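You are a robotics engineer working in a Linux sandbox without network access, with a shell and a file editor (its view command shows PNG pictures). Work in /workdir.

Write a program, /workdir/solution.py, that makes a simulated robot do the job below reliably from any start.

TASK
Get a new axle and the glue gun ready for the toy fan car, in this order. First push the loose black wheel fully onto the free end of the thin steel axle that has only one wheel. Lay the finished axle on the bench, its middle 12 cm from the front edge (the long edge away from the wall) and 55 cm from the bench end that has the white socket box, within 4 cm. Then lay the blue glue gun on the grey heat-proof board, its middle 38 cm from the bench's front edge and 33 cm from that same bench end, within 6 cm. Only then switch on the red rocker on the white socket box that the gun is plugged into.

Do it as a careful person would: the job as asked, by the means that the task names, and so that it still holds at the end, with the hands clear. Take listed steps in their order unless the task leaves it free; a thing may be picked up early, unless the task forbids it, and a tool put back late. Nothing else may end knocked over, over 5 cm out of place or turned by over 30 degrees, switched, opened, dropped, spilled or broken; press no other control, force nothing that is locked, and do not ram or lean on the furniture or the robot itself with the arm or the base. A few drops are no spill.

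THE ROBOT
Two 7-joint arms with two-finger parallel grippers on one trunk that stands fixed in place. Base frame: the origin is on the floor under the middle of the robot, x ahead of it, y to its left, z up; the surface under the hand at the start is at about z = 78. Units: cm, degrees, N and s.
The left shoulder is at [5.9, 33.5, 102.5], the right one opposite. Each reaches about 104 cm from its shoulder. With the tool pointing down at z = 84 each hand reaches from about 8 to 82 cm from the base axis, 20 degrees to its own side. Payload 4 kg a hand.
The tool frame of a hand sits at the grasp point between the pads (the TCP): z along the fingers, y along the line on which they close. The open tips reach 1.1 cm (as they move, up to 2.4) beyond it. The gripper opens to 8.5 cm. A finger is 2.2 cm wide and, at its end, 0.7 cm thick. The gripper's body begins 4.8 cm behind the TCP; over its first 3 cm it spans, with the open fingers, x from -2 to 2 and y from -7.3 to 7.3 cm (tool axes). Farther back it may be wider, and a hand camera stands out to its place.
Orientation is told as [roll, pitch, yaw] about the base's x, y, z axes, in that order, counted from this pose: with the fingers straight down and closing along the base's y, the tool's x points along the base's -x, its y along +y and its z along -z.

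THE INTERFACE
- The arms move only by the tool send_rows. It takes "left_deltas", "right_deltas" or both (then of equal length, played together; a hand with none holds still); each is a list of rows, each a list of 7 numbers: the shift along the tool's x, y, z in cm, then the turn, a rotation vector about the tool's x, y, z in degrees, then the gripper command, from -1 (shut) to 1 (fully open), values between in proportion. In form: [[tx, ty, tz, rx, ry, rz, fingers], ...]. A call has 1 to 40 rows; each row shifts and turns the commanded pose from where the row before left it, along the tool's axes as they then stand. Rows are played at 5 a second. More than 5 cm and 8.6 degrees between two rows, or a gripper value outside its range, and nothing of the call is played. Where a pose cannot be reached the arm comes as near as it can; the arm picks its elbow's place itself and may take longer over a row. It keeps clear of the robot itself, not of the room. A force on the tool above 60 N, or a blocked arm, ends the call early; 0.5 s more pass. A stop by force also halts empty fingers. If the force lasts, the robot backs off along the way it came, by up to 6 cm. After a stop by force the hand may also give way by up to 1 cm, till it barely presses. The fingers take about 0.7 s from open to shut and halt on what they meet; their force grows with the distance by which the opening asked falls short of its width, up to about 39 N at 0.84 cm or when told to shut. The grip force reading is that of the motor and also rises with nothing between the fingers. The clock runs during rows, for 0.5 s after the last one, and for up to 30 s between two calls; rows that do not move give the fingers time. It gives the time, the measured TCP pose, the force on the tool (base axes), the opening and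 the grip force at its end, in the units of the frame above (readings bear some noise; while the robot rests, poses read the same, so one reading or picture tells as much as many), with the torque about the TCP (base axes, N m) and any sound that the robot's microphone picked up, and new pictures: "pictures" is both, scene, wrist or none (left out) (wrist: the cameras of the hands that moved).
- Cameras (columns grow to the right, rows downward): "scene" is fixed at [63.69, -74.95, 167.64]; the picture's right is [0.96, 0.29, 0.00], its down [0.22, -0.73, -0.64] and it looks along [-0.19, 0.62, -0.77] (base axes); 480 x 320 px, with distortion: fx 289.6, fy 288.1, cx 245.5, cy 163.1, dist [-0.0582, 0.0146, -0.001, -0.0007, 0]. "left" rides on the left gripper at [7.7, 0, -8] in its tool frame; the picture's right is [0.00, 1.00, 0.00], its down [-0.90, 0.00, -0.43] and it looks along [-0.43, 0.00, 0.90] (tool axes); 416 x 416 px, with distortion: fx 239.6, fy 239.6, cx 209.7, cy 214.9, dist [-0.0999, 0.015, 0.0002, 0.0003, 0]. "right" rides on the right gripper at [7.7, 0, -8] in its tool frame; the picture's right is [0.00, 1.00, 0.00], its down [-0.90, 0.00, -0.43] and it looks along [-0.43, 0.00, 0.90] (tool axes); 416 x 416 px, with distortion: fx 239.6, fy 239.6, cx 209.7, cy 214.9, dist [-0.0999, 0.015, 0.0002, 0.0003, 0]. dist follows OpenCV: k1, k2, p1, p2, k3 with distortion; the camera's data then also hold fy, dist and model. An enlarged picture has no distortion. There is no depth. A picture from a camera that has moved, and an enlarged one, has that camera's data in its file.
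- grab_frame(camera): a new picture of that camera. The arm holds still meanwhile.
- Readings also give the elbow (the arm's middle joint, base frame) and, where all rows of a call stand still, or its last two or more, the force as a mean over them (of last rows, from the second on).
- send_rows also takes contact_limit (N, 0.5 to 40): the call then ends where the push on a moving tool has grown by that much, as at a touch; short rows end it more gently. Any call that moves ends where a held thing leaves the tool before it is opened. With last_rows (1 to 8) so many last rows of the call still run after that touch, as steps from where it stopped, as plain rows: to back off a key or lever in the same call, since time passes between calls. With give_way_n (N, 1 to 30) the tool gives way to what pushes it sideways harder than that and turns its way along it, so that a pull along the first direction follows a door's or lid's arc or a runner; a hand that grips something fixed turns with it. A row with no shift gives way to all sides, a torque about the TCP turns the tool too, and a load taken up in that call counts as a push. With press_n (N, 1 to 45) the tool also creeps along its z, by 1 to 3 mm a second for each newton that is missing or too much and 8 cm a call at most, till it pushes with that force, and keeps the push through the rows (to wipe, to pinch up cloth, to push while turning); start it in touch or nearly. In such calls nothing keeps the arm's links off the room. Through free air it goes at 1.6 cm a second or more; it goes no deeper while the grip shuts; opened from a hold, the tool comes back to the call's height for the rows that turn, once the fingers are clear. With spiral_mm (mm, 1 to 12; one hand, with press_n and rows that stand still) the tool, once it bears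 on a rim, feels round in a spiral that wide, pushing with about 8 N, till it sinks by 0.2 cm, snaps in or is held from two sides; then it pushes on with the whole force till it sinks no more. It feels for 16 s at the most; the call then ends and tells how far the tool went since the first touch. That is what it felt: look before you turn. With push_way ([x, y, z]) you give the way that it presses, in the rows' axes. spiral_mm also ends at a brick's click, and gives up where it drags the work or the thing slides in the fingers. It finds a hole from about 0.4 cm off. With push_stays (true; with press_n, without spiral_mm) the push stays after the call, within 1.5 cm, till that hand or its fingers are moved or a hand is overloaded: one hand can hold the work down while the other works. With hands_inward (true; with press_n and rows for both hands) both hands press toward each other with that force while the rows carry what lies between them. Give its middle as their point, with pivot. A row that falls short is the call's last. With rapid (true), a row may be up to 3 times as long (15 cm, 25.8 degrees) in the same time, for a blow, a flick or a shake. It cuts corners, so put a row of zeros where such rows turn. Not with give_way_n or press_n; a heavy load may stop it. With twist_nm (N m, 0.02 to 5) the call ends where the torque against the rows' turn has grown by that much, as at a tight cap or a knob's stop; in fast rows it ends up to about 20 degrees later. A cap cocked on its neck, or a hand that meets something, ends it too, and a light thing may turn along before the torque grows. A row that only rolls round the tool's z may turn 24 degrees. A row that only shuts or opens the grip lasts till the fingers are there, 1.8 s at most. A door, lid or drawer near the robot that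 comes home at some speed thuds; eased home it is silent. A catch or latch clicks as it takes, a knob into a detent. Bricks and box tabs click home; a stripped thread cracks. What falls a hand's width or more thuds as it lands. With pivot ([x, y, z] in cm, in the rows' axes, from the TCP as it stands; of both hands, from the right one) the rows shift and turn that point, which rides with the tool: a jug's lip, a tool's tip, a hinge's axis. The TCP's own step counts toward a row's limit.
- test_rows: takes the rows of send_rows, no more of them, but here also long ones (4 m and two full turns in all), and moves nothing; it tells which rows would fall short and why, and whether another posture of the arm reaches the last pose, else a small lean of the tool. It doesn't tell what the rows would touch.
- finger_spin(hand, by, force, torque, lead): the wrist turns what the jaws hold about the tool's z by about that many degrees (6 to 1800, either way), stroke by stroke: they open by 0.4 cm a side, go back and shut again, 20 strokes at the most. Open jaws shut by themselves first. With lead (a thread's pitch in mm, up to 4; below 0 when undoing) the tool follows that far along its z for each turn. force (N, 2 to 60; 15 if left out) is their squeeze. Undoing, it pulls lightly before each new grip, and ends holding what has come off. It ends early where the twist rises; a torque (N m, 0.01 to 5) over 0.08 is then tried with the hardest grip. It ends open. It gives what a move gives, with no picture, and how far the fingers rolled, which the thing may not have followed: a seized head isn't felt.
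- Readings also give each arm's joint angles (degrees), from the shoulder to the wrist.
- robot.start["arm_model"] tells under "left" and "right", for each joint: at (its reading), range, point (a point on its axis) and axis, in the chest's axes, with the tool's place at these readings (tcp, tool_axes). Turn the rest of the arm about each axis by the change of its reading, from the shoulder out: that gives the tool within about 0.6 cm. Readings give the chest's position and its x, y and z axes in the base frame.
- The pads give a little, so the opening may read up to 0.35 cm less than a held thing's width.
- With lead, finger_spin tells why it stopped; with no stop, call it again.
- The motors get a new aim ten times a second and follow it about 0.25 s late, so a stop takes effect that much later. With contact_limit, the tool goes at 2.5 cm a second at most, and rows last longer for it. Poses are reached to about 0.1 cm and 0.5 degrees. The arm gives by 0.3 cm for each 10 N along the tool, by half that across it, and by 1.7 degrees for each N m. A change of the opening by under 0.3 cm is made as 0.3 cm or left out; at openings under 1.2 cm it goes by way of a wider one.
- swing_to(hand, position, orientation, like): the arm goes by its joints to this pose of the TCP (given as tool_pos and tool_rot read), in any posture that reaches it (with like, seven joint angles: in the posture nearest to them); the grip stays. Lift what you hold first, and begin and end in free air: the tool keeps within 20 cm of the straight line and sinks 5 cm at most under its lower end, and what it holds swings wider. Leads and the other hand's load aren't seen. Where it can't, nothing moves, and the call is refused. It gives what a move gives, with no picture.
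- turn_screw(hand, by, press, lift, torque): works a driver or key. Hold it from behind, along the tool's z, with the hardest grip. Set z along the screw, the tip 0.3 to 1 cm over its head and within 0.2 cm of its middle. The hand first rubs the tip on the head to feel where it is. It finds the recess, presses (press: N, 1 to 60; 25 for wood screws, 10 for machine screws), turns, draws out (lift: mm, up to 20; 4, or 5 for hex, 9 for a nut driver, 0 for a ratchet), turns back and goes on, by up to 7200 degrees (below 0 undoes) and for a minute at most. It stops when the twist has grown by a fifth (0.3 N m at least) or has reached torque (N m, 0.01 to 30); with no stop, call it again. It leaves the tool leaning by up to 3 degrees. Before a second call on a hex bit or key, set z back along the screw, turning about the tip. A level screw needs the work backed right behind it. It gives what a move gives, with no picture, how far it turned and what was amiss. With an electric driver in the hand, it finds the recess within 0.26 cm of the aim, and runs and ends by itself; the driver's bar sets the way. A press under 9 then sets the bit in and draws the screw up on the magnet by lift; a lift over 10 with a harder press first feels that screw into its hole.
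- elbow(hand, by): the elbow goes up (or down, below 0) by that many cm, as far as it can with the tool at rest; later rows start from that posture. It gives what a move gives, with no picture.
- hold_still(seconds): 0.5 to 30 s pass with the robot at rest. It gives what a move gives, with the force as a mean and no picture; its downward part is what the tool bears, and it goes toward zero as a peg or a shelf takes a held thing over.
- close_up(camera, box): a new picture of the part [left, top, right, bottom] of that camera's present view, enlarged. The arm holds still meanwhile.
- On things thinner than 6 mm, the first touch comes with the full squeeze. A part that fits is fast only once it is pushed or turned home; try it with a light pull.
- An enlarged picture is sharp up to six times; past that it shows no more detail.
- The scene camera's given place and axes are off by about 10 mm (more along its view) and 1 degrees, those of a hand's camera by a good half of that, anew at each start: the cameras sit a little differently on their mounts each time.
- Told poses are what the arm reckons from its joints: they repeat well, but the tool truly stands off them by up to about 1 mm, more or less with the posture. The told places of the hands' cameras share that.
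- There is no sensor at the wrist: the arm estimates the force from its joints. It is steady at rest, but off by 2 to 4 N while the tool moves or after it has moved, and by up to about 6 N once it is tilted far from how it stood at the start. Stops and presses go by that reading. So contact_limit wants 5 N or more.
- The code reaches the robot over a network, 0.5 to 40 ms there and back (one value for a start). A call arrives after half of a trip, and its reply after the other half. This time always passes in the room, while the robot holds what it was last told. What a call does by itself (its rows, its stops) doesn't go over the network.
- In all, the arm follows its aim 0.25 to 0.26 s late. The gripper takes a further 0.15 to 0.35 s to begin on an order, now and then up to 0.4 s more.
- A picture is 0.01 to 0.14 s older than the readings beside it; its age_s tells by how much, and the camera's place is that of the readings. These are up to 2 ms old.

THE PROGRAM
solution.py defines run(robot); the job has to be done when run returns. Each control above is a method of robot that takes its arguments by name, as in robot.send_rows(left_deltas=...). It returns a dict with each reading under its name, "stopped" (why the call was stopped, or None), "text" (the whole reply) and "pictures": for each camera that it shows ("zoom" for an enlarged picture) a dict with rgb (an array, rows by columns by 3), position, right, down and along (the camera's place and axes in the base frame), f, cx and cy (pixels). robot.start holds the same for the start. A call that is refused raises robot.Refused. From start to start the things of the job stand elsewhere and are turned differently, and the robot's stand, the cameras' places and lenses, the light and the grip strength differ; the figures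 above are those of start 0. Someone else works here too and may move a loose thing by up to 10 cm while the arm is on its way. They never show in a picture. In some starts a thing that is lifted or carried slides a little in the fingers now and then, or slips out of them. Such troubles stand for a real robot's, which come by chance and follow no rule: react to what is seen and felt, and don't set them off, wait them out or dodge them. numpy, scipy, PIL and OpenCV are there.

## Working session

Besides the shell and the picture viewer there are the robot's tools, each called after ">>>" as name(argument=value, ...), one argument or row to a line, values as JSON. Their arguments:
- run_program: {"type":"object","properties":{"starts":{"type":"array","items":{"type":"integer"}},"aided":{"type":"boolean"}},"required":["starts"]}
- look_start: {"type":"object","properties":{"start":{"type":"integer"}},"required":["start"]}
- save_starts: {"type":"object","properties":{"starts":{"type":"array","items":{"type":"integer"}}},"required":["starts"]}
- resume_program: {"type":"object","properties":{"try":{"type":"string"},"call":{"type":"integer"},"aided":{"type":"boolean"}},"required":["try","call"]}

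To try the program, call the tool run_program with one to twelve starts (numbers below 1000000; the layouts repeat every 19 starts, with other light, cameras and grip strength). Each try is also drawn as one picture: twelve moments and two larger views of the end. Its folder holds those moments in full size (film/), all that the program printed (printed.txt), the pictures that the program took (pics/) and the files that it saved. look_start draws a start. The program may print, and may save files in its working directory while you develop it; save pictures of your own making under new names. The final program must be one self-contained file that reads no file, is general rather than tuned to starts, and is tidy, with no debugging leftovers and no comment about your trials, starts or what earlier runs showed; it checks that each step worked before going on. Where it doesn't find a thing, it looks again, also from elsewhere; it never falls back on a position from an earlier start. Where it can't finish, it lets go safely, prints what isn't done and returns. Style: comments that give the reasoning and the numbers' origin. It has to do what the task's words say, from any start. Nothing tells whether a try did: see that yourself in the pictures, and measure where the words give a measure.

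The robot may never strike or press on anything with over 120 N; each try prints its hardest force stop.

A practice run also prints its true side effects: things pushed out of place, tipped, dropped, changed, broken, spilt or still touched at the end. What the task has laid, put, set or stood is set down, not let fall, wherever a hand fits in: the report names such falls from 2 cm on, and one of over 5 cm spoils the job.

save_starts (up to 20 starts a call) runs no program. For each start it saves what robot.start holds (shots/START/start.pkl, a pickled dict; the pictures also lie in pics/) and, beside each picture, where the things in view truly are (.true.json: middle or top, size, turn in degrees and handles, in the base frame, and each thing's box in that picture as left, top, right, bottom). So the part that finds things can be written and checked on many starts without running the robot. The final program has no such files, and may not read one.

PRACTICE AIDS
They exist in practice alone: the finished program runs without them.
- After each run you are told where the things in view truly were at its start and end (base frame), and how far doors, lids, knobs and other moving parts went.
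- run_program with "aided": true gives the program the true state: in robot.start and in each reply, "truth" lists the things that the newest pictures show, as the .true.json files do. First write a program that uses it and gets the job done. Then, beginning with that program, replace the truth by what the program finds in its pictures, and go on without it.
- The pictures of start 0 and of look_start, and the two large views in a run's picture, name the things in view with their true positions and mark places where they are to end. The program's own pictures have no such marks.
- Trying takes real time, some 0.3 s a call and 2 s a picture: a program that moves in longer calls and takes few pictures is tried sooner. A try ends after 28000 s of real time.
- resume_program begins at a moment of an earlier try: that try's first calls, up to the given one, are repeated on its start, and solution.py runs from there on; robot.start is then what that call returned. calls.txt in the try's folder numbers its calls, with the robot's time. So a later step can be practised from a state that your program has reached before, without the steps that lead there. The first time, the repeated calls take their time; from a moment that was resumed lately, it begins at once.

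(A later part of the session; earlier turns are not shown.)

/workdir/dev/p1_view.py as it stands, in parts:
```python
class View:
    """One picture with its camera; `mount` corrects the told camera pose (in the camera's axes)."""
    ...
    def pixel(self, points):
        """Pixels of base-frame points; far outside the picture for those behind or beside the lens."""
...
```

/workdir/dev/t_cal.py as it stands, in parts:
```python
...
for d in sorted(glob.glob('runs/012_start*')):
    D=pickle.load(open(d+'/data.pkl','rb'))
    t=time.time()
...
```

View /workdir/dev/v.png

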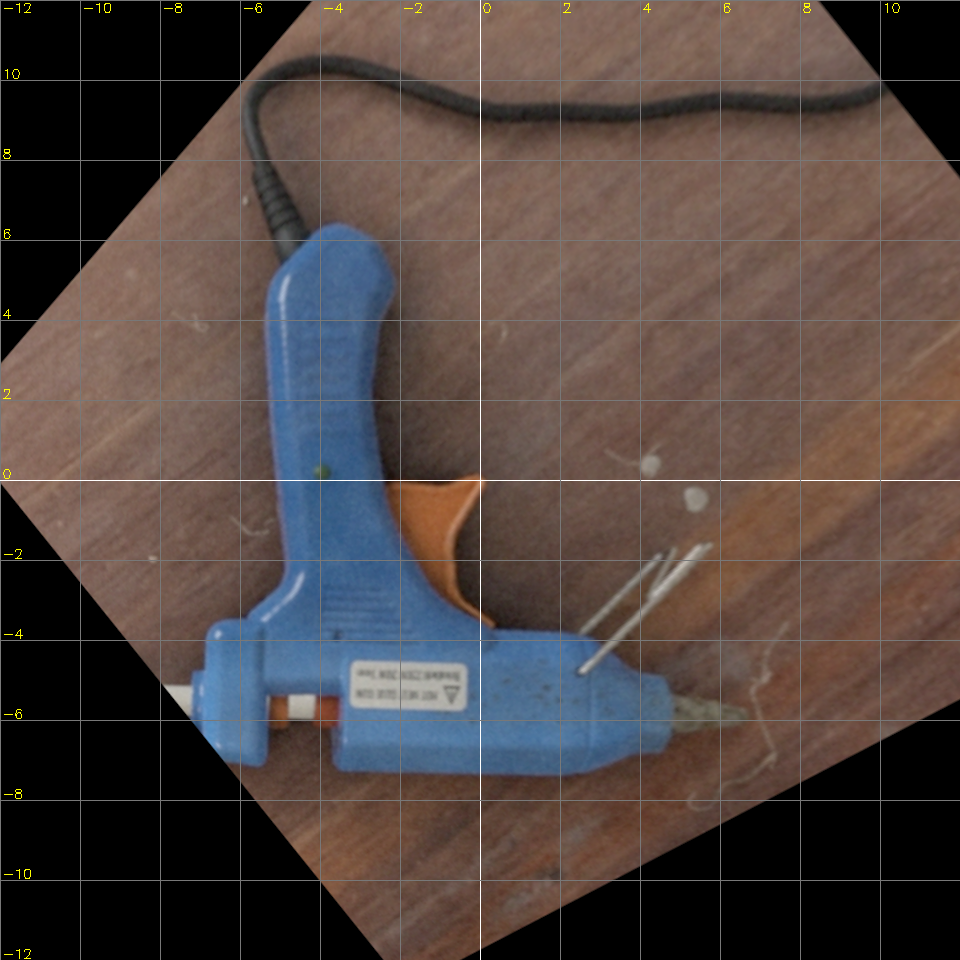

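```bash
cd /workdir && grep -E "^(left|right) ->" runs/012_start3/printed.txt | head -22 | cut -c1-220; grep -E "^(right) ->" runs/012_start0/printed.txt | cut -c1-220; python3 - <<'E'
import pickle
d=pickle.load(open('shots/0/start.pkl','rb'))
print(d.keys()); 
import pprint; pprint.pprint(d['arm_model'],width=200,compact=True)
E
```

```text
right -> [ 34 -35 108] [0. 0. 0.] at [33.97, -34.96, 108.04] [0.1, -0.1, 0.0] F [0.3, 0.0, -0.4] gap 8.51 stop None j [-75.8, 34.2, -113.0, 102.7, 31.1, 91.7, 139.8]
left -> [ 36  22 110] [0. 0. 0.] at [35.92, 22.02, 109.95] [0.0, -0.1, 0.0] F [-0.3, -1.2, 0.6] gap 8.51 stop None j [2.9, 1.3, -17.4, 95.4, 0.5, 83.2, 159.6]
left -> [ 39.    18.02 103.98] [ 0.  0. 90.] at [39.01, 18.06, 103.94] [0.3, 0.0, 89.9] F [-1.2, 0.1, -0.6] gap 8.51 stop None j [12.0, 9.3, -14.2, 98.0, 2.2, 73.3, 63.4]
left -> [42. 14. 98.] [  0.   0. 180.] at [42.02, 13.91, 98.14] [-0.1, 0.1, -179.6] F [-1.0, -0.5, 0.6] gap 8.51 stop None j [26.2, 17.2, -2.2, 98.4, 0.9, 64.4, -29.0]
left -> [38.  8. 95.] [ 0.  0. 90.] at [38.06, 8.04, 94.93] [-0.3, 0.2, 90.0] F [0.7, 0.0, 1.3] gap 8.51 stop None j [21.0, 20.7, -22.6, 102.0, 9.2, 58.7, 43.1]
left -> [38. 10. 96.] [0. 0. 0.] at [37.94, 9.98, 96.05] [0.0, 0.1, -0.1] F [-0.3, -1.5, -0.5] gap 8.51 stop None j [2.9, 23.0, -44.7, 102.0, 18.0, 62.5, 126.3]
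left -> [ 32  34 108] [0. 0. 0.] at [32.06, 33.99, 107.98] [0.0, 0.0, 0.1] F [-0.9, -1.6, 0.4] gap 8.51 stop None j [37.1, -9.3, 33.2, 107.3, 5.1, 80.6, 174.9]
right -> [ 36 -12 110] [0. 0. 0.] at [35.96, -12.07, 109.96] [-0.2, 0.2, 0.0] F [0.2, -0.6, 0.6] gap 8.51 stop None j [-19.8, 23.8, -80.7, 87.0, 23.5, 89.3, 119.5]
right -> [ 38.97 -13.04 104.  ] [  0.   0. -90.] at [39.03, -13.01, 104.0] [0.0, -0.1, -90.0] F [-0.3, -0.3, 0.7] gap 8.51 stop None j [-7.6, 18.2, -51.7, 93.4, 14.7, 75.7, 43.7]
right -> [ 42. -14.  98.] [   0.    0. -180.] at [42.03, -13.98, 97.96] [-0.2, -0.1, -179.9] F [-1.0, -0.2, -0.2] gap 8.51 stop None j [5.3, 20.0, -29.9, 97.9, 10.6, 64.9, -38.2]
right -> [38. -8. 95.] [  0.   0. -90.] at [37.99, -8.03, 94.95] [0.1, 0.2, -90.0] F [-0.5, -0.1, 0.2] gap 8.51 stop None j [1.8, 27.7, -51.7, 101.3, 24.2, 62.7, 28.3]
right -> [34. -5. 88.] [  0.   0. -90.] at [33.97, -5.03, 88.05] [-0.2, -0.1, -90.0] F [-0.4, -0.2, -0.7] gap 8.51 stop None j [12.5, 32.3, -46.6, 109.0, 29.6, 51.7, 16.2]
right -> [34. -2. 84.] [  0.   0. -90.] at [33.98, -2.02, 83.95] [-0.2, -0.2, -90.0] F [-0.2, -1.3, -0.5] gap 5.53 stop None j [19.6, 38.1, -42.1, 107.6, 33.8, 47.8, 10.7]
right -> [34.   -2.   80.45] [  0.   0. -90.] at [34.06, -1.99, 80.44] [0.2, 0.0, -90.1] F [-0.1, -0.7, 0.5] gap 5.53 stop None j [22.2, 41.2, -38.2, 109.7, 37.6, 42.3, 7.4]
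right -> [34.   -2.   80.45] [  0.   0. -90.] at [34.01, -1.97, 80.47] [-0.1, 0.1, -89.9] F [-0.4, -0.4, 0.1] gap 3.59 stop None j [21.8, 41.3, -38.5, 109.6, 37.3, 42.3, 7.9]
right -> [34. -2. 83.] [  0.   0. -90.] at [34.04, -2.02, 83.05] [0.0, 0.2, -89.9] F [-0.1, -1.0, -1.0] gap 3.59 stop None j [19.7, 39.0, -41.7, 108.4, 35.3, 46.2, 9.6]
right -> [ 36 -30  83] [  0.   0. -90.] at [35.83, -30.11, 83.01] [0.1, -0.1, -90.4] F [-0.1, -0.1, -0.5] gap 3.59 stop None j [-29.4, 29.3, -46.3, 129.6, 38.0, 35.3, 44.0]
left -> [38 10 96] [0. 0. 0.] at [37.92, 9.96, 96.01] [0.1, 0.1, -0.4] F [-1.8, 0.2, -0.8] gap 8.51 stop None j [50.4, 17.1, 19.1, 103.7, -6.3, 60.4, 151.4]
left -> [42.85 10.   88.  ] [0. 0. 0.] at [42.83, 10.02, 88.03] [-0.3, 0.2, 0.1] F [-2.5, 0.5, -0.7] gap 8.51 stop None j [44.4, 28.4, 18.3, 103.6, -11.7, 49.8, 159.4]
left -> [36.85 10.   86.  ] [0. 0. 0.] at [36.86, 9.95, 86.04] [0.3, -0.2, 0.2] F [-2.2, -1.3, -1.4] gap 5.53 stop None j [49.6, 25.3, 17.2, 114.2, -10.4, 41.9, 153.6]
left -> [36.85 10.   81.1 ] [0. 0. 0.] at [36.85, 10.01, 81.03] [0.0, -0.2, -0.3] F [-0.9, -1.0, 0.7] gap 5.53 stop None j [47.4, 31.3, 14.9, 117.3, -14.0, 32.9, 157.5]
left -> [36.85 10.   81.1 ] [0. 0. 0.] at [36.86, 9.92, 81.16] [-0.2, 0.3, 0.2] F [-0.7, 0.0, -0.3] gap 3.55 stop None j [47.0, 31.2, 14.7, 116.8, -14.3, 33.9, 157.4]
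right -> [ 34 -35 108] [0. 0. 0.] at [33.99, -34.97, 108.01] [0.0, 0.0, 0.0] F [-1.2, 0.7, -0.9] gap 8.51 stop None j [54.6, -8.8, 51.1, 105.2, 6.9, 80.4, 175.0]
right -> [ 36 -12 110] [0. 0. 0.] at [35.95, -12.1, 110.02] [0.0, 0.0, -0.1] F [-0.7, -1.4, -0.5] gap 8.51 stop None j [63.3, 7.3, 33.4, 89.7, -4.0, 84.2, 150.2]
right -> [ 38.97 -13.   104.02] [  0.   0. -90.] at [38.94, -13.05, 103.94] [0.2, -0.2, -90.1] F [0.3, -0.1, 1.4] gap 8.51 stop None j [70.3, 14.0, 49.8, 96.2, -10.8, 74.8, 71.4]
right -> [ 42. -14.  98.] [   0.    0. -180.] at [42.04, -13.98, 97.92] [-0.2, -0.3, -179.8] F [-1.2, -0.5, -1.1] gap 8.51 stop None j [74.4, 28.7, 70.0, 100.1, -28.6, 71.9, 3.0]
right -> [38. -8. 95.] [  0.   0. -90.] at [38.04, -8.0, 95.0] [0.1, 0.0, -90.2] F [0.0, 0.8, -1.0] gap 8.51 stop None j [70.6, 22.6, 44.8, 103.4, -17.8, 61.3, 70.6]
right -> [ 29. -10.  88.] [  0.   0. -90.] at [28.96, -10.0, 88.0] [0.1, 0.1, -89.9] F [0.0, -0.1, -1.6] gap 8.51 stop None j [78.5, 19.4, 42.7, 124.0, -19.3, 43.1, 67.0]
right -> [29. -7. 84.] [  0.   0. -90.] at [28.95, -7.02, 83.95] [-0.1, -0.2, -89.9] F [-0.1, -2.2, 0.4] gap 5.52 stop None j [76.0, 26.9, 37.0, 122.8, -26.0, 38.2, 69.0]
right -> [29.   -7.   80.45] [  0.   0. -90.] at [29.03, -7.01, 80.53] [-0.1, 0.0, -89.9] F [0.8, -0.7, 0.8] gap 5.52 stop None j [72.4, 31.4, 32.9, 124.7, -32.0, 32.4, 74.4]
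right -> [29.   -7.   80.45] [  0.   0. -90.] at [29.02, -7.0, 80.45] [0.4, 0.2, -89.9] F [-0.5, -1.7, -1.4] gap 3.61 stop None j [72.5, 31.3, 32.6, 125.1, -32.2, 31.4, 74.4]
right -> [29. -7. 83.] [  0.   0. -90.] at [29.01, -7.04, 83.01] [-0.1, 0.1, -90.4] F [-0.2, -0.4, -0.6] gap 3.61 stop None j [74.9, 28.0, 36.0, 123.6, -27.9, 36.4, 70.4]
right -> [ 36 -30  83] [  0.   0. -90.] at [36.03, -29.96, 82.99] [0.0, -0.1, -89.9] F [-0.2, -0.6, -0.5] gap 3.56 stop None j [33.4, 23.8, 35.9, 131.5, -26.6, 31.6, 113.3]
right -> [ 37.   -14.13  88.02] [  0.  68. -90.] at [37.07, -14.1, 88.01] [-0.2, 68.3, -90.4] F [-0.4, 0.4, -1.2] gap 3.56 stop None j [-22.3, 47.9, -6.1, 129.6, -70.1, 64.9, 175.7]
right -> [ 37.   -11.77  87.06] [  0.  68. -90.] at [36.91, -11.83, 87.06] [-0.1, 67.9, -89.9] F [-0.5, 1.4, -0.4] gap 3.56 stop None j [-26.6, 50.9, -17.3, 130.4, -72.3, 55.1, 175.6]
right -> [37.   -8.06 85.56] [  0.  68. -90.] at [36.98, -8.03, 85.57] [0.0, 67.8, -89.9] F [1.4, -1.0, -0.1] gap 3.56 stop None j [-36.1, 62.2, -40.5, 130.6, -74.2, 32.5, 175.3]
right -> [37.   -6.67 85.  ] [  0.  68. -90.] at [37.01, -6.66, 85.01] [-0.4, 68.3, -90.3] F [0.1, -0.3, 0.0] gap 3.56 stop None j [-38.9, 68.8, -48.6, 130.3, -73.4, 23.2, 174.8]
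dict_keys(['stopped', 'text', 'time', 'left_tool_pos', 'left_tool_rot', 'left_force', 'left_torque', 'left_finger_gap', 'left_gripper_force', 'left_joint angles', 'left_elbow', 'right_tool_pos', 'right_tool_rot', 'right_force', 'right_torque', 'right_finger_gap', 'right_gripper_force', 'right_joint angles', 'right_elbow', 'chest position', 'chest axes', 'pictures', 'arm_model'])
{'left': {'at': [-11.25, 11.17, -38.52, 81.95, 6.92, 89.33, 153.19],
          'axis': [[0.0, 0.0, -1.0], [-0.195, 0.9808, 0.0], [0.1901, 0.0378, 0.981], [0.4467, 0.8865, -0.1207], [0.8923, -0.4514, -0.0127], [0.4514, 0.8923, -0.0003], [-0.001, 0.0002, -1.0]],
          'point': [[6.0, 33.0, -12.84], [5.9, 33.53, 0.0], [9.77, 34.95, 20.64], [13.48, 35.18, 41.36], [31.8, 25.2, 41.17], [41.24, 20.41, 41.03], [41.22, 20.39, 24.29]],
          'range': [[-175.0, 175.0], [-126.0, 126.0], [-175.0, 175.0], [2.0, 145.0], [-175.0, 175.0], [-117.0, 117.0], [-175.0, 175.0]],
          'slides': [False, False, False, False, False, False, False],
          'tcp': [41.2, 20.4, 10.08],
          'tool_axes': [[-1.0, 0.0004, 0.001], [0.0004, 1.0, 0.0002], [-0.001, 0.0002, -1.0]]},
 'right': {'at': [32.52, 8.1, -4.3, 77.47, 0.62, 94.43, 143.21],
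           'axis': [[0.0, 0.0, 1.0], [-0.5376, 0.8432, 0.0], [-0.1188, -0.0757, -0.99], [-0.5987, 0.8009, 0.0106], [-0.799, -0.5963, -0.0776], [-0.5981, 0.8015, -0.0002], [-0.0005, 0.0, 1.0]],
           'point': [[6.0, -33.0, -12.84], [6.29, -33.45, 0.0], [9.13, -32.4, 20.83], [11.25, -30.29, 41.66], [27.52, -17.36, 43.29], [35.97, -11.03, 44.11], [35.97, -11.01, 27.36]],
           'range': [[-175.0, 175.0], [-126.0, 126.0], [-175.0, 175.0], [2.0, 145.0], [-175.0, 175.0], [-117.0, 117.0], [-175.0, 175.0]],
           'slides': [False, False, False, False, False, False, False],
           'tcp': [35.98, -11.01, 13.16],
           'tool_axes': [[-1.0, 0.001, -0.0005], [0.001, 1.0, 0.0], [0.0005, 0.0, -1.0]]}}
```

```bash
cd /workdir && cat > dev/p2_arm.py <<'E'


class Trouble(Exception):
    """A step that cannot be finished."""


def tool_axes(heading, lean=NO_LEAN):
    """The tool's axes after a turn about the vertical and then a lean (a level rotation vector)."""
    return turn(lean) @ turn(heading * UP) @ FINGERS_DOWN


class Arm:
    """One arm with its gripper and camera. Headings run on past 180, so that the wrist never winds up."""

    def __init__(self, robot, side, readings):
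        self.robot, self.side, self.readings = robot, side, readings
        self.sign = 1 if side == "left" else -1
        self.grip, self.aimed_heading, self.mount = 1.0, 0.0, np.zeros(6)

    def read(self, name):
        return np.array(self.readings[f"{self.side}_{name}"], float)

    @property
    def place(self):
        return self.read("tool_pos")

    @property
    def axes(self):
        return Rotation.from_euler("xyz", self.read("tool_rot"), degrees=True).as_matrix() @ FINGERS_DOWN

    @property
    def gap(self):
        return float(self.read("finger_gap"))

    @property
    def lean(self):
        fingers = self.axes[:, 2]
        hinge = np.cross(-UP, fingers)
        size = np.linalg.norm(hinge)
        return hinge / max(size, 1e-9) * np.degrees(np.arctan2(size, -fingers[2]))

    @property
    def heading(self):
        level = turn(-self.lean) @ self.axes @ FINGERS_DOWN
        return self.aimed_heading + wrap(bearing(level[:, 0]) - self.aimed_heading)

    def call(self, control, **arguments):
        """Runs a control of the robot; gives why it was stopped, or None."""
        reply = getattr(self.robot, control)(**arguments)
        self.readings.update(reply)
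        return reply["stopped"]

    def play(self, steps, **options):
        """Plays rows of shift and turn in the tool's axes, with the present grip."""
        rows = [[*map(float, step), self.grip] for step in steps]
        for first in range(0, len(rows), 40):
            stopped = self.call("send_rows", **{f"{self.side}_deltas": rows[first:first + 40]}, **options)
            self.aimed_heading = self.heading
            if stopped:
                return stopped
        return None

    def path(self, place, heading, lean, pace):
        """Steps along a straight line, `pace` cm at most in each."""
        start = np.r_[self.place, self.heading, self.lean]
        change = np.r_[place, heading, lean] - start
        rotation = abs(change[3]) + np.linalg.norm(change[4:])
        count = int(np.ceil(max(np.linalg.norm(change[:3]) / pace, rotation / min(4.0, 2 * pace), 1)))
        poses = [(p[:3], tool_axes(p[3], p[4:])) for p in start + np.outer(np.linspace(0, 1, count + 1), change)]
        return [np.r_[a.T @ (q - p), Rotation.from_matrix(a.T @ b).as_rotvec(degrees=True)]
                for (p, a), (q, b) in zip(poses, poses[1:])]

    def move(self, place, heading=None, lean=NO_LEAN, pace=4.0, **options):
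        heading = self.heading if heading is None else heading
        return self.play(self.path(place, heading, lean, pace) + [STILL], **options)

    def shift(self, by, pace=4.0, **options):
        """Shifts the commanded pose by a base-frame vector; a push that the tool exerts is kept."""
        count = int(np.ceil(max(np.linalg.norm(by) / pace, 1)))
        return self.play([np.r_[self.axes.T @ by / count, 0, 0, 0]] * count + [STILL], **options)

    def swing(self, place, heading, like):
        """Goes by the joints, which leaves the elbow in a known posture."""
        self.call("swing_to", hand=self.side, position=[float(v) for v in place],
                  orientation=[0.0, 0.0, float(wrap(heading))], like=like)
        self.aimed_heading = heading

    def set_gap(self, cm):
        self.grip = float(np.clip(2 * cm / WIDEST_GAP - 1, -1, 1))
        self.play([STILL] * 2)

    def look(self):
        return View(self.robot.grab_frame(camera=self.side)["pictures"][self.side], self.mount)

    def close_up(self, whole, point, radius):
        """An enlarged view of `radius` cm around a point of the view `whole`."""
        size = whole.rgb.shape[0]
        half = int(np.clip(radius * whole.lens[0, 0] / np.linalg.norm(point - whole.place), size / 12, size / 2))
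        column, row = np.clip(whole.pixel(point), half, size - half).astype(int).tolist()
        reply = self.robot.close_up(camera=self.side, box=[column - half, row - half, column + half, row + half])
        return View(reply["pictures"]["zoom"], self.mount)
E
cat > dev/p0_head.py <<'E'
from itertools import combinations

import cv2
import numpy as np
from scipy import ndimage
from scipy.optimize import least_squares, minimize
from scipy.spatial.transform import Rotation

BENCH_Z = 78.0
UP = np.array([0.0, 0.0, 1.0])
FINGERS_DOWN = np.diag([-1.0, 1.0, -1.0])
NO_LEAN = np.zeros(3)
STILL = np.zeros(6)
WIDEST_GAP = 8.5


def unit(v):
    return v / np.linalg.norm(v, axis=-1, keepdims=True)


def turn(degrees):
    """The rotation matrix of a rotation vector."""
    return Rotation.from_rotvec(degrees, degrees=True).as_matrix()


def wrap(degrees):
    return (degrees + 180) % 360 - 180


def bearing(v):
    return np.degrees(np.arctan2(v[1], v[0]))


def way(degrees):
    """The level unit vector of a bearing."""
    return turn(degrees * UP)[:, 0]


def vertex(three):
    """Where the parabola through three neighbouring values peaks, counted from the middle one."""
    a, b, c = three
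    return 0.5 * (a - c) / min(a - 2 * b + c, -1e-9)
E
cat > dev/dbg.py <<'E'


import pickle
DATA = []
np.set_printoptions(precision=2, suppress=True, linewidth=200)
def keep(tag, view, **more):
    DATA.append(dict(view.picture, tag=tag, **more)); return view
def T(r, name):
    for t in r.get('truth', []):
        if t['name'] == name: return t
def st(a, tag=''):
    print(tag, a.side[0], a.place, round(a.heading, 1), a.lean, 'F', a.read('force'), 'gap', a.gap, 'j', a.read('joint angles').round(), a.readings['stopped'] or '')
E
cat > dev/x_gun.py <<'E'
def run(robot):
    try: main(robot)
    finally: pickle.dump(DATA, open('data.pkl', 'wb'))
def main(robot):
    rd = dict(robot.start); L = Arm(robot, 'left', rd); R = Arm(robot, 'right', rd)
    sw = np.array(T(robot.start, 'red socket switch')['centre']); off = (sw - [64.4, 25, 81.3]) * [1, 1, 0]
    L.swing([36, 26, 110], 0, [-20, 15, -45, 92, 12, 84, 150]); st(L)
    R.swing([36, -30, 110], 0, [-20, 15, -45, 92, 12, 84, 150]); st(R)
    keep('L0', L.look())
    for i, (p, h) in enumerate((([36, -16, 108], 0), ([42, -14, 98], -180), ([38, -8, 95], -90), ([58, -22, 112], 0))):
        R.move(p, h); st(R); keep(f'R{i}', R.look())
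    R.move([66, -22, 104], 0, [0, -20, 0]); st(R); keep('G0', R.look())
    g = T(robot.grab_frame(camera='right'), 'hot glue gun'); yaw = g['yaw']; c = np.array(g['centre'])
    p = c + turn(yaw * UP) @ [-4, 2, 0]
    heading = min(((yaw + 90) % 360 - 360, (yaw - 90) % 360 - 360), key=lambda h: abs(h + 110))
    out = p - [6, -33.5, 102.5]; D = np.hypot(*out[:2]); o = unit(out * [1, 1, 0])
    ang = next(a for a in range(0, 45) if np.hypot(D - 30.95 * np.sin(np.radians(a)), 80.5 + 30.95 * np.cos(np.radians(a)) - 102.5) < 72.3)
    lean = -np.cross(UP, o) * ang
    A = tool_axes(heading, lean); print('gun', c, yaw, 'D', round(D, 1), 'lean', ang, 'tilt of closing', round(np.degrees(np.arcsin(A[2, 1]))))
    tipz = 78.2 + abs(A[2, 1]) * 2.9 + abs(A[2, 0]) * 1.1
    tcp = p - A[:, 2] * 1.1; tcp[2] = tipz - A[2, 2] * 2.2
    R.move(tcp - A[:, 2] * 12, heading, lean); st(R); keep('G1', R.look(), truth=g)
    R.set_gap(4.6)
    R.move(tcp - A[:, 2] * 4, heading, lean); keep('G2', R.look())
    R.move(tcp, heading, lean, pace=.5, contact_limit=10); st(R, 'down'); keep('G3', R.look())
    R.set_gap(0); st(R, 'shut'); z0 = R.place[2]
    R.move(tcp + [-1.5, 0, 5], heading, lean, pace=1); st(R, 'up'); keep('G4', R.look())
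    print('  held', T(robot.grab_frame(camera='right'), 'hot glue gun'))
    goal = np.array([59, 7, 79.3]) + off
    R.move(tcp + (goal - c) + [0, 0, 5], heading, lean, pace=2); st(R, 'over'); keep('G5', R.look())
    R.move(tcp + (goal - c) + [0, 0, -1], heading, lean, pace=.3, contact_limit=6); st(R, 'set')
    print('  set', T(robot.grab_frame(camera='right'), 'hot glue gun'))
    R.set_gap(4.6); R.shift(-A[:, 2] * 8, 2); R.set_gap(8.5); R.move(goal * [1, 1, 0] + [-4, -3, 104], 0); st(R); keep('G6', R.look())
    R.move([40, -32, 108], 0)
    L.move(sw + [-2, 0, 12], 0); st(L); v = keep('S0', L.look()); keep('S0z', L.close_up(v, sw, 4))
    L.set_gap(0); k = sw + [0, -0.9, 0.6]
    L.move(k + [0, 0, 4], 90); st(L); keep('S1', L.look())
    L.move(k + [0, 0, 1.0], 90, pace=.15, contact_limit=10); st(L, 'press'); print(L.readings['text'][-300:])
    L.shift(UP * 4); L.set_gap(8.5); L.move(sw + [-2, 0, 12], 0); v = keep('S2', L.look()); keep('S2z', L.close_up(v, sw, 4))
    L.move([40, 26, 108], 0)
E
cat dev/p0_head.py dev/p1_view.py dev/p2_arm.py dev/dbg.py dev/x_gun.py > solution.py
cat > dev/show.py <<'E'
import pickle,sys,cv2,numpy as np,glob
tags=sys.argv[1].split(','); sc=float(sys.argv[2]); gam=float(sys.argv[3])
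rows=[]
for d in sys.argv[4:]:
    D=pickle.load(open(d+'/data.pkl','rb')); r=[]
    if isinstance(D,list):
        L=D; D={}
        for p in L:
            D[p['tag']]=p; n=0
            while f"{p['tag']}.{n}" in D: n+=1
            D[f"{p['tag']}.{n}"]=p
    for t in tags:
        im=D[t]['rgb'][...,::-1] if t in D else np.zeros((416,416,3),np.uint8)
        c=np.zeros((416,416,3),np.uint8); c[:im.shape[0],:im.shape[1]]=im[:416,:416]
        c=((c/255.)**gam*255).astype('uint8'); c=cv2.resize(c,None,fx=sc,fy=sc,interpolation=cv2.INTER_AREA)
        cv2.putText(c,d.split('/')[-1]+' '+t,(3,12),0,0.42,(0,255,255),1); r.append(c)
    rows.append(np.hstack(r))
cv2.imwrite('dev/v.png',np.vstack(rows))
E
```

```text
(no output)
```

>>> run_program(
  starts=[0,17,13],
  aided=true,
)

```text
start 0: the program ran to its end; ended at 96 s after 49 calls; force stops 0; side effects: none; picture: runs/013_start0/film.png
truly, at the start (base frame, cm): big wheel set middle [34.8, 5.0, 79.8], turned -90.0 degrees; bench front strip top [34.0, -35.0, 78.0], turned -90.0 degrees; hot glue gun middle [75.0, -30.2, 79.3], turned -39.0 degrees; grey heat-proof board top [59.0, 7.0, 78.0], turned -90.0 degrees; red socket switch middle [64.4, 25.0, 81.3], turned to -11.0 degrees (shut -11.0, open 11.0); lolly stick offcut middle [52.5, 18.0, 78.1], turned -40.0 degrees; offcut tin middle [53.5, 31.0, 79.4], turned -84.0 degrees; lolly stick offcut middle [54.5, 29.5, 78.2], turned -120.0 degrees; big pull-off wheel middle [29.0, -7.0, 78.5], turned -90.0 degrees; lolly stick offcut middle [52.2, 33.0, 78.2], turned -70.0 degrees; lolly stick offcut middle [55.0, 32.5, 78.2], turned -85.0 degrees; glue gun plug middle [72.0, 24.3, 82.4], turned 0.0 degrees
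truly, at the end (base frame, cm): big wheel set middle [34.8, 5.0, 79.8], turned -90.0 degrees; bench front strip top [34.0, -35.0, 78.0], turned -90.0 degrees; hot glue gun middle [59.0, 6.9, 79.3], turned -39.0 degrees; grey heat-proof board top [59.0, 7.0, 78.0], turned -90.0 degrees; red socket switch middle [64.4, 25.0, 81.3], turned to 10.8 degrees (shut -11.0, open 11.0); battery clip middle [55.3, -35.1, 80.6], turned -139.0 degrees; fan car middle [57.4, -38.3, 82.0], turned -139.0 degrees; offcut tin middle [53.5, 31.0, 79.4], turned -84.0 degrees; front car wheels middle [55.4, -36.3, 79.4], turned to -0.1 degrees (shut 0.0, open 360.0); red motor wire middle [58.7, -33.3, 81.0]; lolly stick offcut middle [52.2, 33.0, 78.2], turned -70.0 degrees; lolly stick offcut middle [54.5, 29.5, 78.2], turned -120.0 degrees; lolly stick offcut middle [52.5, 18.0, 78.1], turned -40.0 degrees; pink car propeller middle [61.0, -40.9, 83.1], turned to -0.0 degrees (shut 0.0, open 360.0); wired switch rocker middle [57.6, -28.0, 79.3], turned to -12.0 degrees (shut -12.0, open 12.0); lolly stick offcut middle [55.0, 32.5, 78.2], turned -85.0 degrees
truly, parts that move: red socket switch turns from -11 (shut) to 11 (open) degrees: -11 at the start, -11 to 10.8 on the way, 10.8 at the end; front car wheels turns from 0 (shut) to 360 (open) degrees: -0.1 at the start, -0.1 to -0.1 on the way, -0.1 at the end; wired switch rocker turns from -12 (shut) to 12 (open) degrees: -12 at the start, -12 to -12 on the way, -12 at the end; loaded glue stick slides from 0 (shut) to 74 (open) mm: 0 at the start, 0 to 0 on the way, 0 at the end; rear car wheels turns from 0 (shut) to 360 (open) degrees: -0.1 at the start, -0.1 to -0.1 on the way, -0.1 at the end; pink car propeller turns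 from 0 (shut) to 360 (open) degrees: -0 at the start, -0 to -0 on the way, -0 at the end; glue gun trigger turns from 0 (shut) to 26 (open) degrees: -0 at the start, -0 to -0 on the way, -0 at the end; glue gun wire stand turns from -18 (shut) to 50 (open) degrees: 0 at the start, 0 to 0 on the way, -0 at the end
p 8.51 j [ 25.  17.  -3.  99.   1.  64. -29.] 
 r [38.01 -8.02 95.06] -90.0 [-0.2 -0.1  0. ] F [ 0.2 -3.  -0.3] gap 8.51 j [ 20.  21. -24. 102.  10.  60.  42.] 
 r [ 58.   -22.   111.88] -0.0 [ 0.1  0.2 -0. ] F [-1.3 -2.  -1.8] gap 8.51 j [ -4.  36. -39.  49.  22. 101. 155.] 
 r [ 65.99 -21.98 104.07] -0.1 [ -0.31 -20.1    0.  ] F [-1.3 -1.8 -1.5] gap 8.51 j [ -8.  33. -37.  73.  30.  63. 149.] 
gun [ 75.  -30.2  79.3] -39.0 D 67.6 lean 0 tilt of closing 0
 r [ 73.12 -26.12  92.41] -128.6 [ 0.16 -0.12  0.  ] F [-0.7 -1.7 -1. ] gap 8.51 j [ 3. 59. -9. 33.  8. 88. 43.] 
down r [ 73.14 -26.1   80.4 ] -129.1 [ 0.05  0.22 -0.  ] F [-2.   0.  -0.9] gap 4.65 j [ 3. 64. -9. 44.  8. 72. 42.] 
shut r [ 73.15 -26.11  80.43] -129.1 [ 0.05  0.22 -0.  ] F [-0.3 -0.3  0.1] gap 2.52 j [ 3. 64. -9. 44.  8. 72. 42.] 
up r [ 71.61 -26.09  85.32] -129.2 [-0.2  -0.09  0.  ] F [-0.4 -0.5 -2.2] gap 2.52 j [ 3. 58. -9. 47.  8. 75. 41.] 
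  held {'name': 'hot glue gun', 'centre': [73.5, -30.2, 84.3], 'size': [14.0, 15.0, 2.8], 'yaw': -39.0, 'tilt': 0, 'foot_top_z': [82.9, 85.7]}
over r [57.11 11.   85.5 ] -128.8 [ 0.02 -0.14  0.  ] F [-1.  -0.5 -1.8] gap 2.52 j [38. 61. -8. 42.  7. 78.  8.] 
set r [57.11 10.97 80.4 ] -128.8 [ 0. -0.  0.] F [-1.  -1.2 -0.5] gap 2.52 j [38. 64. -7. 45.  7. 72.  8.] stopped in row 21 (right hand): the force on the tool changed by as much as was asked; the commanded pose now lies on the row's line, as far along as the tool got
  set {'name': 'hot glue gun', 'centre': [59.0, 6.9, 79.4], 'size': [14.0, 15.0, 2.8], 'yaw': -39.0, 'tilt': 0, 'foot_top_z': [77.9, 80.8]}
 r [ 55.02   3.98 103.88] -0.2 [-0.1 -0.3  0. ] F [-0.6  0.3  0.4] gap 8.51 j [ 28.  48. -31.  38.  23.  97. 133.] 
 l [62.43 25.07 93.28] 0.0 [ 0.   0.1 -0. ] F [ 0.7  0.3 -1. ] gap 8.51 j [ -6.  44. -29.  68.  20.  73. 158.] 
 l [64.43 24.08 85.95] 89.8 [ 0.1 -0.   0. ] F [ 0.6  1.  -0.2] gap 0.0 j [ 5. 48. -7. 69.  6. 64. 78.] 
press l [64.43 24.06 83.99] 89.8 [ 0.1 -0.   0. ] F [-0.3 -0.5  1.5] gap 0.0 j [ 5. 49. -7. 70.  6. 61. 78.] stopped in row 18 (left hand): the force on the tool changed by as much as was asked; the commanded pose now lies on the row's line, as far along as the tool got
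ol's z of: [120.0, -290.0]
chest position: [0.0, 0.01, 102.5]
chest axes: [[1.0, 0.0, 0.0], [0.0, 1.0, 0.0], [0.0, 0.0, 1.0]]
heard: click
stopped in row 18 (left hand): the force on the tool changed by as much as was asked; the commanded pose now lies on the row's line, as far along as the tool got

start 17: the program ran to its end; ended at 90 s after 49 calls; force stops 0; side effects: none; picture: runs/013_start17/film.png
truly, at the start (base frame, cm): big wheel set middle [39.8, 10.0, 79.8], turned -90.0 degrees; bench front strip top [39.0, -30.0, 78.0], turned -90.0 degrees; hot glue gun middle [79.1, -14.2, 79.3], turned -133.0 degrees; grey heat-proof board top [64.0, 12.0, 78.0], turned -90.0 degrees; red socket switch middle [69.4, 30.0, 81.3], turned to -11.0 degrees (shut -11.0, open 11.0); big pull-off wheel middle [34.0, -2.0, 78.5], turned -90.0 degrees; offcut tin middle [58.5, 36.0, 79.4], turned -84.0 degrees; lolly stick offcut middle [57.2, 37.9, 78.2], turned -70.0 degrees; lolly stick offcut middle [57.5, 23.0, 78.1], turned -40.0 degrees; lolly stick offcut middle [59.5, 34.4, 78.2], turned -120.0 degrees; wired switch rocker middle [62.6, -23.0, 79.3], turned to -12.0 degrees (shut -12.0, open 12.0); lolly stick offcut middle [60.0, 37.4, 78.2], turned -85.0 degrees; battery clip middle [60.2, -30.1, 80.6], turned -139.0 degrees; wired rocker switch middle [62.7, -23.2, 78.7], turned -151.0 degrees; front car wheels middle [60.4, -31.3, 79.4], turned to -0.1 degrees (shut 0.0, open 360.0); fan car middle [62.4, -33.3, 82.0], turned -139.0 degrees
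truly, at the end (base frame, cm): big wheel set middle [39.8, 10.0, 79.8], turned -90.0 degrees; bench front strip top [39.0, -30.0, 78.0], turned -90.0 degrees; hot glue gun middle [64.4, 12.2, 79.3], turned -133.0 degrees; grey heat-proof board top [64.0, 12.0, 78.0], turned -90.0 degrees; red socket switch middle [69.4, 30.0, 81.3], turned to 10.8 degrees (shut -11.0, open 11.0); battery clip middle [60.2, -30.1, 80.6], turned -139.0 degrees; fan car middle [62.4, -33.3, 82.0], turned -139.0 degrees; lolly stick offcut middle [57.5, 23.0, 78.1], turned -40.0 degrees; lolly stick middle [40.0, -50.0, 78.1], turned -90.0 degrees; front car wheels middle [60.4, -31.3, 79.4], turned to -0.1 degrees (shut 0.0, open 360.0); lolly stick middle [45.0, -50.0, 78.1], turned -90.0 degrees; offcut tin middle [58.5, 36.0, 79.4], turned -84.0 degrees; red motor wire middle [63.7, -28.4, 81.0]; pink car propeller middle [66.0, -35.9, 83.1], turned to -0.0 degrees (shut 0.0, open 360.0); lolly stick offcut middle [57.2, 37.9, 78.2], turned -70.0 degrees; lolly stick offcut middle [59.5, 34.4, 78.2], turned -120.0 degrees
truly, parts that move: red socket switch turns from -11 (shut) to 11 (open) degrees: -11 at the start, -11 to 10.8 on the way, 10.8 at the end; wired switch rocker turns from -12 (shut) to 12 (open) degrees: -12 at the start, -12 to -12 on the way, -12 at the end; front car wheels turns from 0 (shut) to 360 (open) degrees: -0.1 at the start, -0.1 to -0.1 on the way, -0.1 at the end; rear car wheels turns from 0 (shut) to 360 (open) degrees: -0.1 at the start, -0.1 to -0.1 on the way, -0.1 at the end; pink car propeller turns from 0 (shut) to 360 (open) degrees: -0 at the start, -0 to -0 on the way, -0 at the end; glue gun wire stand turns from -18 (shut) to 50 (open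) degrees: 0 at the start, 0 to 5.4 on the way, 5.4 at the end; glue gun trigger turns from 0 (shut) to 26 (open) degrees: -0 at the start, -0 to -0 on the way, -0 at the end; loaded glue stick slides from 0 (shut) to 74 (open) mm: 0 at the start, 0 to 0 on the way, 0 at the end
89.9 [-0.2 -0.3  0. ] F [-2.1 -0.2  1.5] gap 8.51 j [ 16.  22. -30. 102.  13.  60.  40.] 
 r [ 57.91 -22.04 111.97] -0.1 [ 0.2  0.1 -0. ] F [-2.5 -1.1  2.2] gap 8.51 j [ -6.  37. -46.  49.  26. 102. 153.] 
 r [ 66.04 -21.96 104.  ] -0.1 [ -0.03 -20.     0.  ] F [-1.2 -0.2  0.6] gap 8.51 j [-11.  35. -44.  72.  34.  65. 146.] 
gun [ 79.1 -14.2  79.3] -133.0 D 80.1 lean 16 tilt of closing 14
 r [ 79.76 -13.56  92.65] -43.0 [  3.96 -15.55   0.  ] F [-1.3 -1.  -0.8] gap 8.51 j [  8.  62. -31.  32.  30.  74. 113.] 
down r [ 82.93 -12.65  81.04] -43.0 [  3.96 -15.55   0.  ] F [-1.3  0.   1.6] gap 4.64 j [  9.  74. -29.  26.  31.  67. 114.] 
shut r [ 82.87 -12.69  81.18] -42.9 [  3.83 -15.27   0.  ] F [-0.8 -0.2  3.5] gap 2.83 j [ 10.  74. -29.  26.  31.  68. 115.] 
up r [ 81.56 -12.73  86.04] -43.0 [  4.31 -15.61   0.  ] F [-3.2  0.   0.2] gap 2.6 j [  8.  68. -30.  30.  30.  69. 114.] 
  held {'name': 'hot glue gun', 'centre': [77.9, -14.2, 83.4], 'size': [14.0, 15.0, 2.8], 'yaw': -132.0, 'tilt': 11, 'foot_top_z': [80.7, 86.2]}
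over r [67.81 13.44 86.25] -43.0 [  4.39 -15.68   0.  ] F [-0.9  0.5  0.4] gap 2.56 j [ 34.  67. -26.  32.  33.  70.  88.] 
set r [67.94 13.5  82.12] -43.2 [  4.05 -15.     0.  ] F [-3.1 -0.9 -0.7] gap 2.56 j [ 34.  70. -25.  33.  33.  67.  87.] stopped in row 18 (right hand): the force on the tool changed by as much as was asked; the commanded pose now lies on the row's line, as far along as the tool got
  set {'name': 'hot glue gun', 'centre': [64.2, 11.9, 80.1], 'size': [14.0, 15.0, 2.8], 'yaw': -132.0, 'tilt': 14, 'foot_top_z': [76.3, 83.8]}
 r [ 61.41   9.93 100.11] -11.4 [ 1.32 -4.55  0.  ] F [-2.1 -0.8  1.8] gap 8.51 j [ 38.  67. -29.   2.  30. 107. 130.] 
 l [67.38 29.98 93.24] 0.2 [-0.1 -0.1  0. ] F [-0.9  2.1  2.6] gap 8.51 j [ -7.  49. -24.  55.  18.  78. 167.] 
 l [69.44 29.07 85.97] 89.7 [ 0.1  0.3 -0. ] F [ 0.2 -0.5  2.5] gap 0.0 j [ 2. 54. -4. 55.  4. 71. 85.] 
press l [69.41 29.   83.99] 90.0 [ 0.2 -0.   0. ] F [ 0.5 -1.8  4.3] gap 0.0 j [ 2. 55. -3. 57.  3. 68. 85.] stopped in row 18 (left hand): the force on the tool changed by as much as was asked; the commanded pose now lies on the row's line, as far along as the tool got
's z of: [110.0, -290.0]
chest position: [0.02, 0.02, 102.48]
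chest axes: [[1.0, 0.0, 0.0], [0.0, 1.0, 0.0], [0.0, 0.0, 1.0]]
heard: click
stopped in row 18 (left hand): the force on the tool changed by as much as was asked; the commanded pose now lies on the row's line, as far along as the tool got

start 13: the program ran to its end; ended at 97 s after 51 calls; force stops 0; side effects: none; picture: runs/013_start13/film.png
truly, at the start (base frame, cm): big wheel set middle [39.8, 5.0, 79.8], turned -90.0 degrees; bench front strip top [39.0, -35.0, 78.0], turned -90.0 degrees; hot glue gun middle [83.1, -21.3, 79.3], turned 114.0 degrees; grey heat-proof board top [64.0, 7.0, 78.0], turned -90.0 degrees; red socket switch middle [69.4, 25.0, 81.3], turned to -11.0 degrees (shut -11.0, open 11.0); big pull-off wheel middle [34.0, -7.0, 78.5], turned -90.0 degrees; lolly stick offcut middle [57.5, 18.0, 78.1], turned -40.0 degrees; offcut tin middle [58.5, 31.0, 79.4], turned -84.0 degrees; lolly stick offcut middle [59.5, 29.4, 78.2], turned -120.0 degrees; lolly stick offcut middle [57.2, 32.9, 78.2], turned -70.0 degrees; wired switch rocker middle [62.6, -28.0, 79.3], turned to -12.0 degrees (shut -12.0, open 12.0); wired rocker switch middle [62.7, -28.2, 78.7], turned -151.0 degrees; battery clip middle [60.2, -35.1, 80.6], turned -139.0 degrees; lolly stick offcut middle [60.0, 32.4, 78.2], turned -85.0 degrees; front car wheels middle [60.4, -36.3, 79.4], turned to -0.1 degrees (shut 0.0, open 360.0); fan car middle [62.4, -38.3, 82.0], turned -139.0 degrees
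truly, at the end (base frame, cm): big wheel set middle [39.8, 5.0, 79.8], turned -90.0 degrees; bench front strip top [39.0, -35.0, 78.0], turned -90.0 degrees; hot glue gun middle [64.0, 6.9, 79.3], turned 112.0 degrees; grey heat-proof board top [64.0, 7.0, 78.0], turned -90.0 degrees; red socket switch middle [69.4, 25.0, 81.3], turned to 10.9 degrees (shut -11.0, open 11.0); black and grey motor wire middle [62.8, -34.9, 82.8]; battery clip middle [60.2, -35.1, 80.6], turned -139.0 degrees; offcut tin middle [58.5, 31.0, 79.4], turned -84.0 degrees; lolly stick offcut middle [57.2, 32.9, 78.2], turned -70.0 degrees; fan car middle [62.4, -38.3, 82.0], turned -139.0 degrees; front car wheels middle [60.4, -36.3, 79.4], turned to -0.1 degrees (shut 0.0, open 360.0); lolly stick offcut middle [57.5, 18.0, 78.1], turned -40.0 degrees; lolly stick offcut middle [59.5, 29.4, 78.2], turned -120.0 degrees; red motor wire middle [63.7, -33.4, 81.0]; lolly stick offcut middle [60.0, 32.4, 78.2], turned -85.0 degrees; wired switch rocker middle [62.6, -28.0, 79.3], turned to -12.0 degrees (shut -12.0, open 12.0)
truly, parts that move: red socket switch turns from -11 (shut) to 11 (open) degrees: -11 at the start, -11 to 10.9 on the way, 10.9 at the end; wired switch rocker turns from -12 (shut) to 12 (open) degrees: -12 at the start, -12 to -12 on the way, -12 at the end; front car wheels turns from 0 (shut) to 360 (open) degrees: -0.1 at the start, -0.1 to -0.1 on the way, -0.1 at the end; rear car wheels turns from 0 (shut) to 360 (open) degrees: -0.1 at the start, -0.1 to -0.1 on the way, -0.1 at the end; pink car propeller turns from 0 (shut) to 360 (open) degrees: -0 at the start, -0 to -0 on the way, -0 at the end; glue gun wire stand turns from -18 (shut) to 50 (open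) degrees: 0 at the start, -0.6 to 1.3 on the way, 1.2 at the end; glue gun trigger turns from 0 (shut) to 26 (open) degrees: -0 at the start, -0 to -0 on the way, -0 at the end; loaded glue stick slides from 0 (shut) to 74 (open) mm: 0 at the start, 0 to 0 on the way, 0 at the end
 [ 0.1  0.2 -0. ] F [-1.3  0.9 -0.2] gap 8.51 j [ 15.  22. -31. 101.  13.  60.  40.] 
 r [ 57.86 -22.   111.98] -0.4 [ 0.1 -0.3  0. ] F [-0.3  0.4 -0.5] gap 8.51 j [ -8.  38. -49.  50.  28. 102. 151.] 
 r [ 66.05 -21.98 104.07] 0.1 [ -0.24 -19.8    0.  ] F [-0.2  0.1  0.2] gap 8.51 j [-12.  36. -47.  72.  37.  66. 145.] 
gun [ 83.1 -21.3  79.3] 114.0 D 77.3 lean 11 tilt of closing 3
 r [ 80.45 -25.92  92.44] -155.5 [  1.25 -10.86   0.  ] F [-1.   0.8 -0.3] gap 8.51 j [  3.  64. -13.  24.  12.  82.  16.] 
down r [ 82.8  -25.82  80.9 ] -156.0 [  1.19 -11.19   0.  ] F [-0.7  0.8 -0.2] gap 4.64 j [  3.  72. -12.  26.  12.  71.  16.] 
shut r [ 82.76 -25.79  80.93] -156.0 [  1.65 -10.98   0.  ] F [-0.9  1.1  1.8] gap 2.56 j [  3.  72. -12.  26.  12.  71.  16.] 
up r [ 81.23 -25.71  85.67] -155.9 [  0.55 -10.71   0.  ] F [-0.2  0.7 -1.4] gap 2.52 j [  3.  67. -12.  29.  12.  74.  15.] 
  held {'name': 'hot glue gun', 'centre': [81.7, -21.3, 83.9], 'size': [14.0, 15.0, 2.8], 'yaw': 112.0, 'tilt': 3, 'foot_top_z': [82.1, 85.6]}
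over r [63.68  2.46 85.63] -156.2 [  0.93 -11.4    0.  ] F [-0.1  0.  -0.8] gap 2.52 j [ 30.  53.  -9.  60.  15.  58. -18.] 
set r [63.55  2.54 81.21] -156.1 [  1.58 -11.12   0.  ] F [0.4 0.4 0.9] gap 2.52 j [ 30.  56.  -9.  63.  15.  52. -19.] stopped in row 18 (right hand): the force on the tool changed by as much as was asked; the commanded pose now lies on the row's line, as far along as the tool got
  set {'name': 'hot glue gun', 'centre': [64.1, 7.0, 79.5], 'size': [14.0, 15.0, 2.8], 'yaw': 112.0, 'tilt': 2, 'foot_top_z': [77.8, 81.2]}
 r [ 59.94   4.05 104.  ] -0.0 [-0.2 -0.1  0. ] F [0.  0.3 0.4] gap 8.51 j [ 31.  60. -34.  12.  31. 110. 141.] 
 l [67.44 25.03 93.32] -0.1 [-0.  -0.2  0. ] F [-1.  -0.2 -1.4] gap 8.51 j [ -6.  52. -33.  54.  26.  81. 159.] 
 l [69.38 24.07 85.95] 90.1 [-0.   0.3  0. ] F [-0.2  0.4 -1.7] gap 0.0 j [  3.  56. -13.  53.  12.  72.  76.] 
press l [69.32 24.05 84.05] 90.1 [ 0.1  0.2 -0. ] F [-1.4  1.2  0. ] gap 0.0 j [  3.  56. -13.  55.  12.  70.  76.] stopped in row 19 (left hand): the force on the tool changed by as much as was asked; the commanded pose now lies on the row's line, as far along as the tool got
s z of: [110.0, -280.0]
chest position: [0.01, -0.01, 102.49]
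chest axes: [[1.0, 0.0, 0.0], [0.0, 1.0, 0.0], [0.0, 0.0, 1.0]]
heard: click
stopped in row 19 (left hand): the force on the tool changed by as much as was asked; the commanded pose now lies on the row's line, as far along as the tool got
```

```bash
cd /workdir && python3 dev/show.py R3,G0,G1,G3,G6,S0z,S2z 0.56 0.75 runs/013_start*; cat runs/013_start0/calls.txt | tail -8 | cut -c1-200
```

```text
42 81.3 s grab_frame
43 85.6 s send_rows
44 86.5 s send_rows
45 88.3 s send_rows
46 93.6 s send_rows
47 93.7 s grab_frame
48 93.7 s close_up
49 96.0 s send_rows
```

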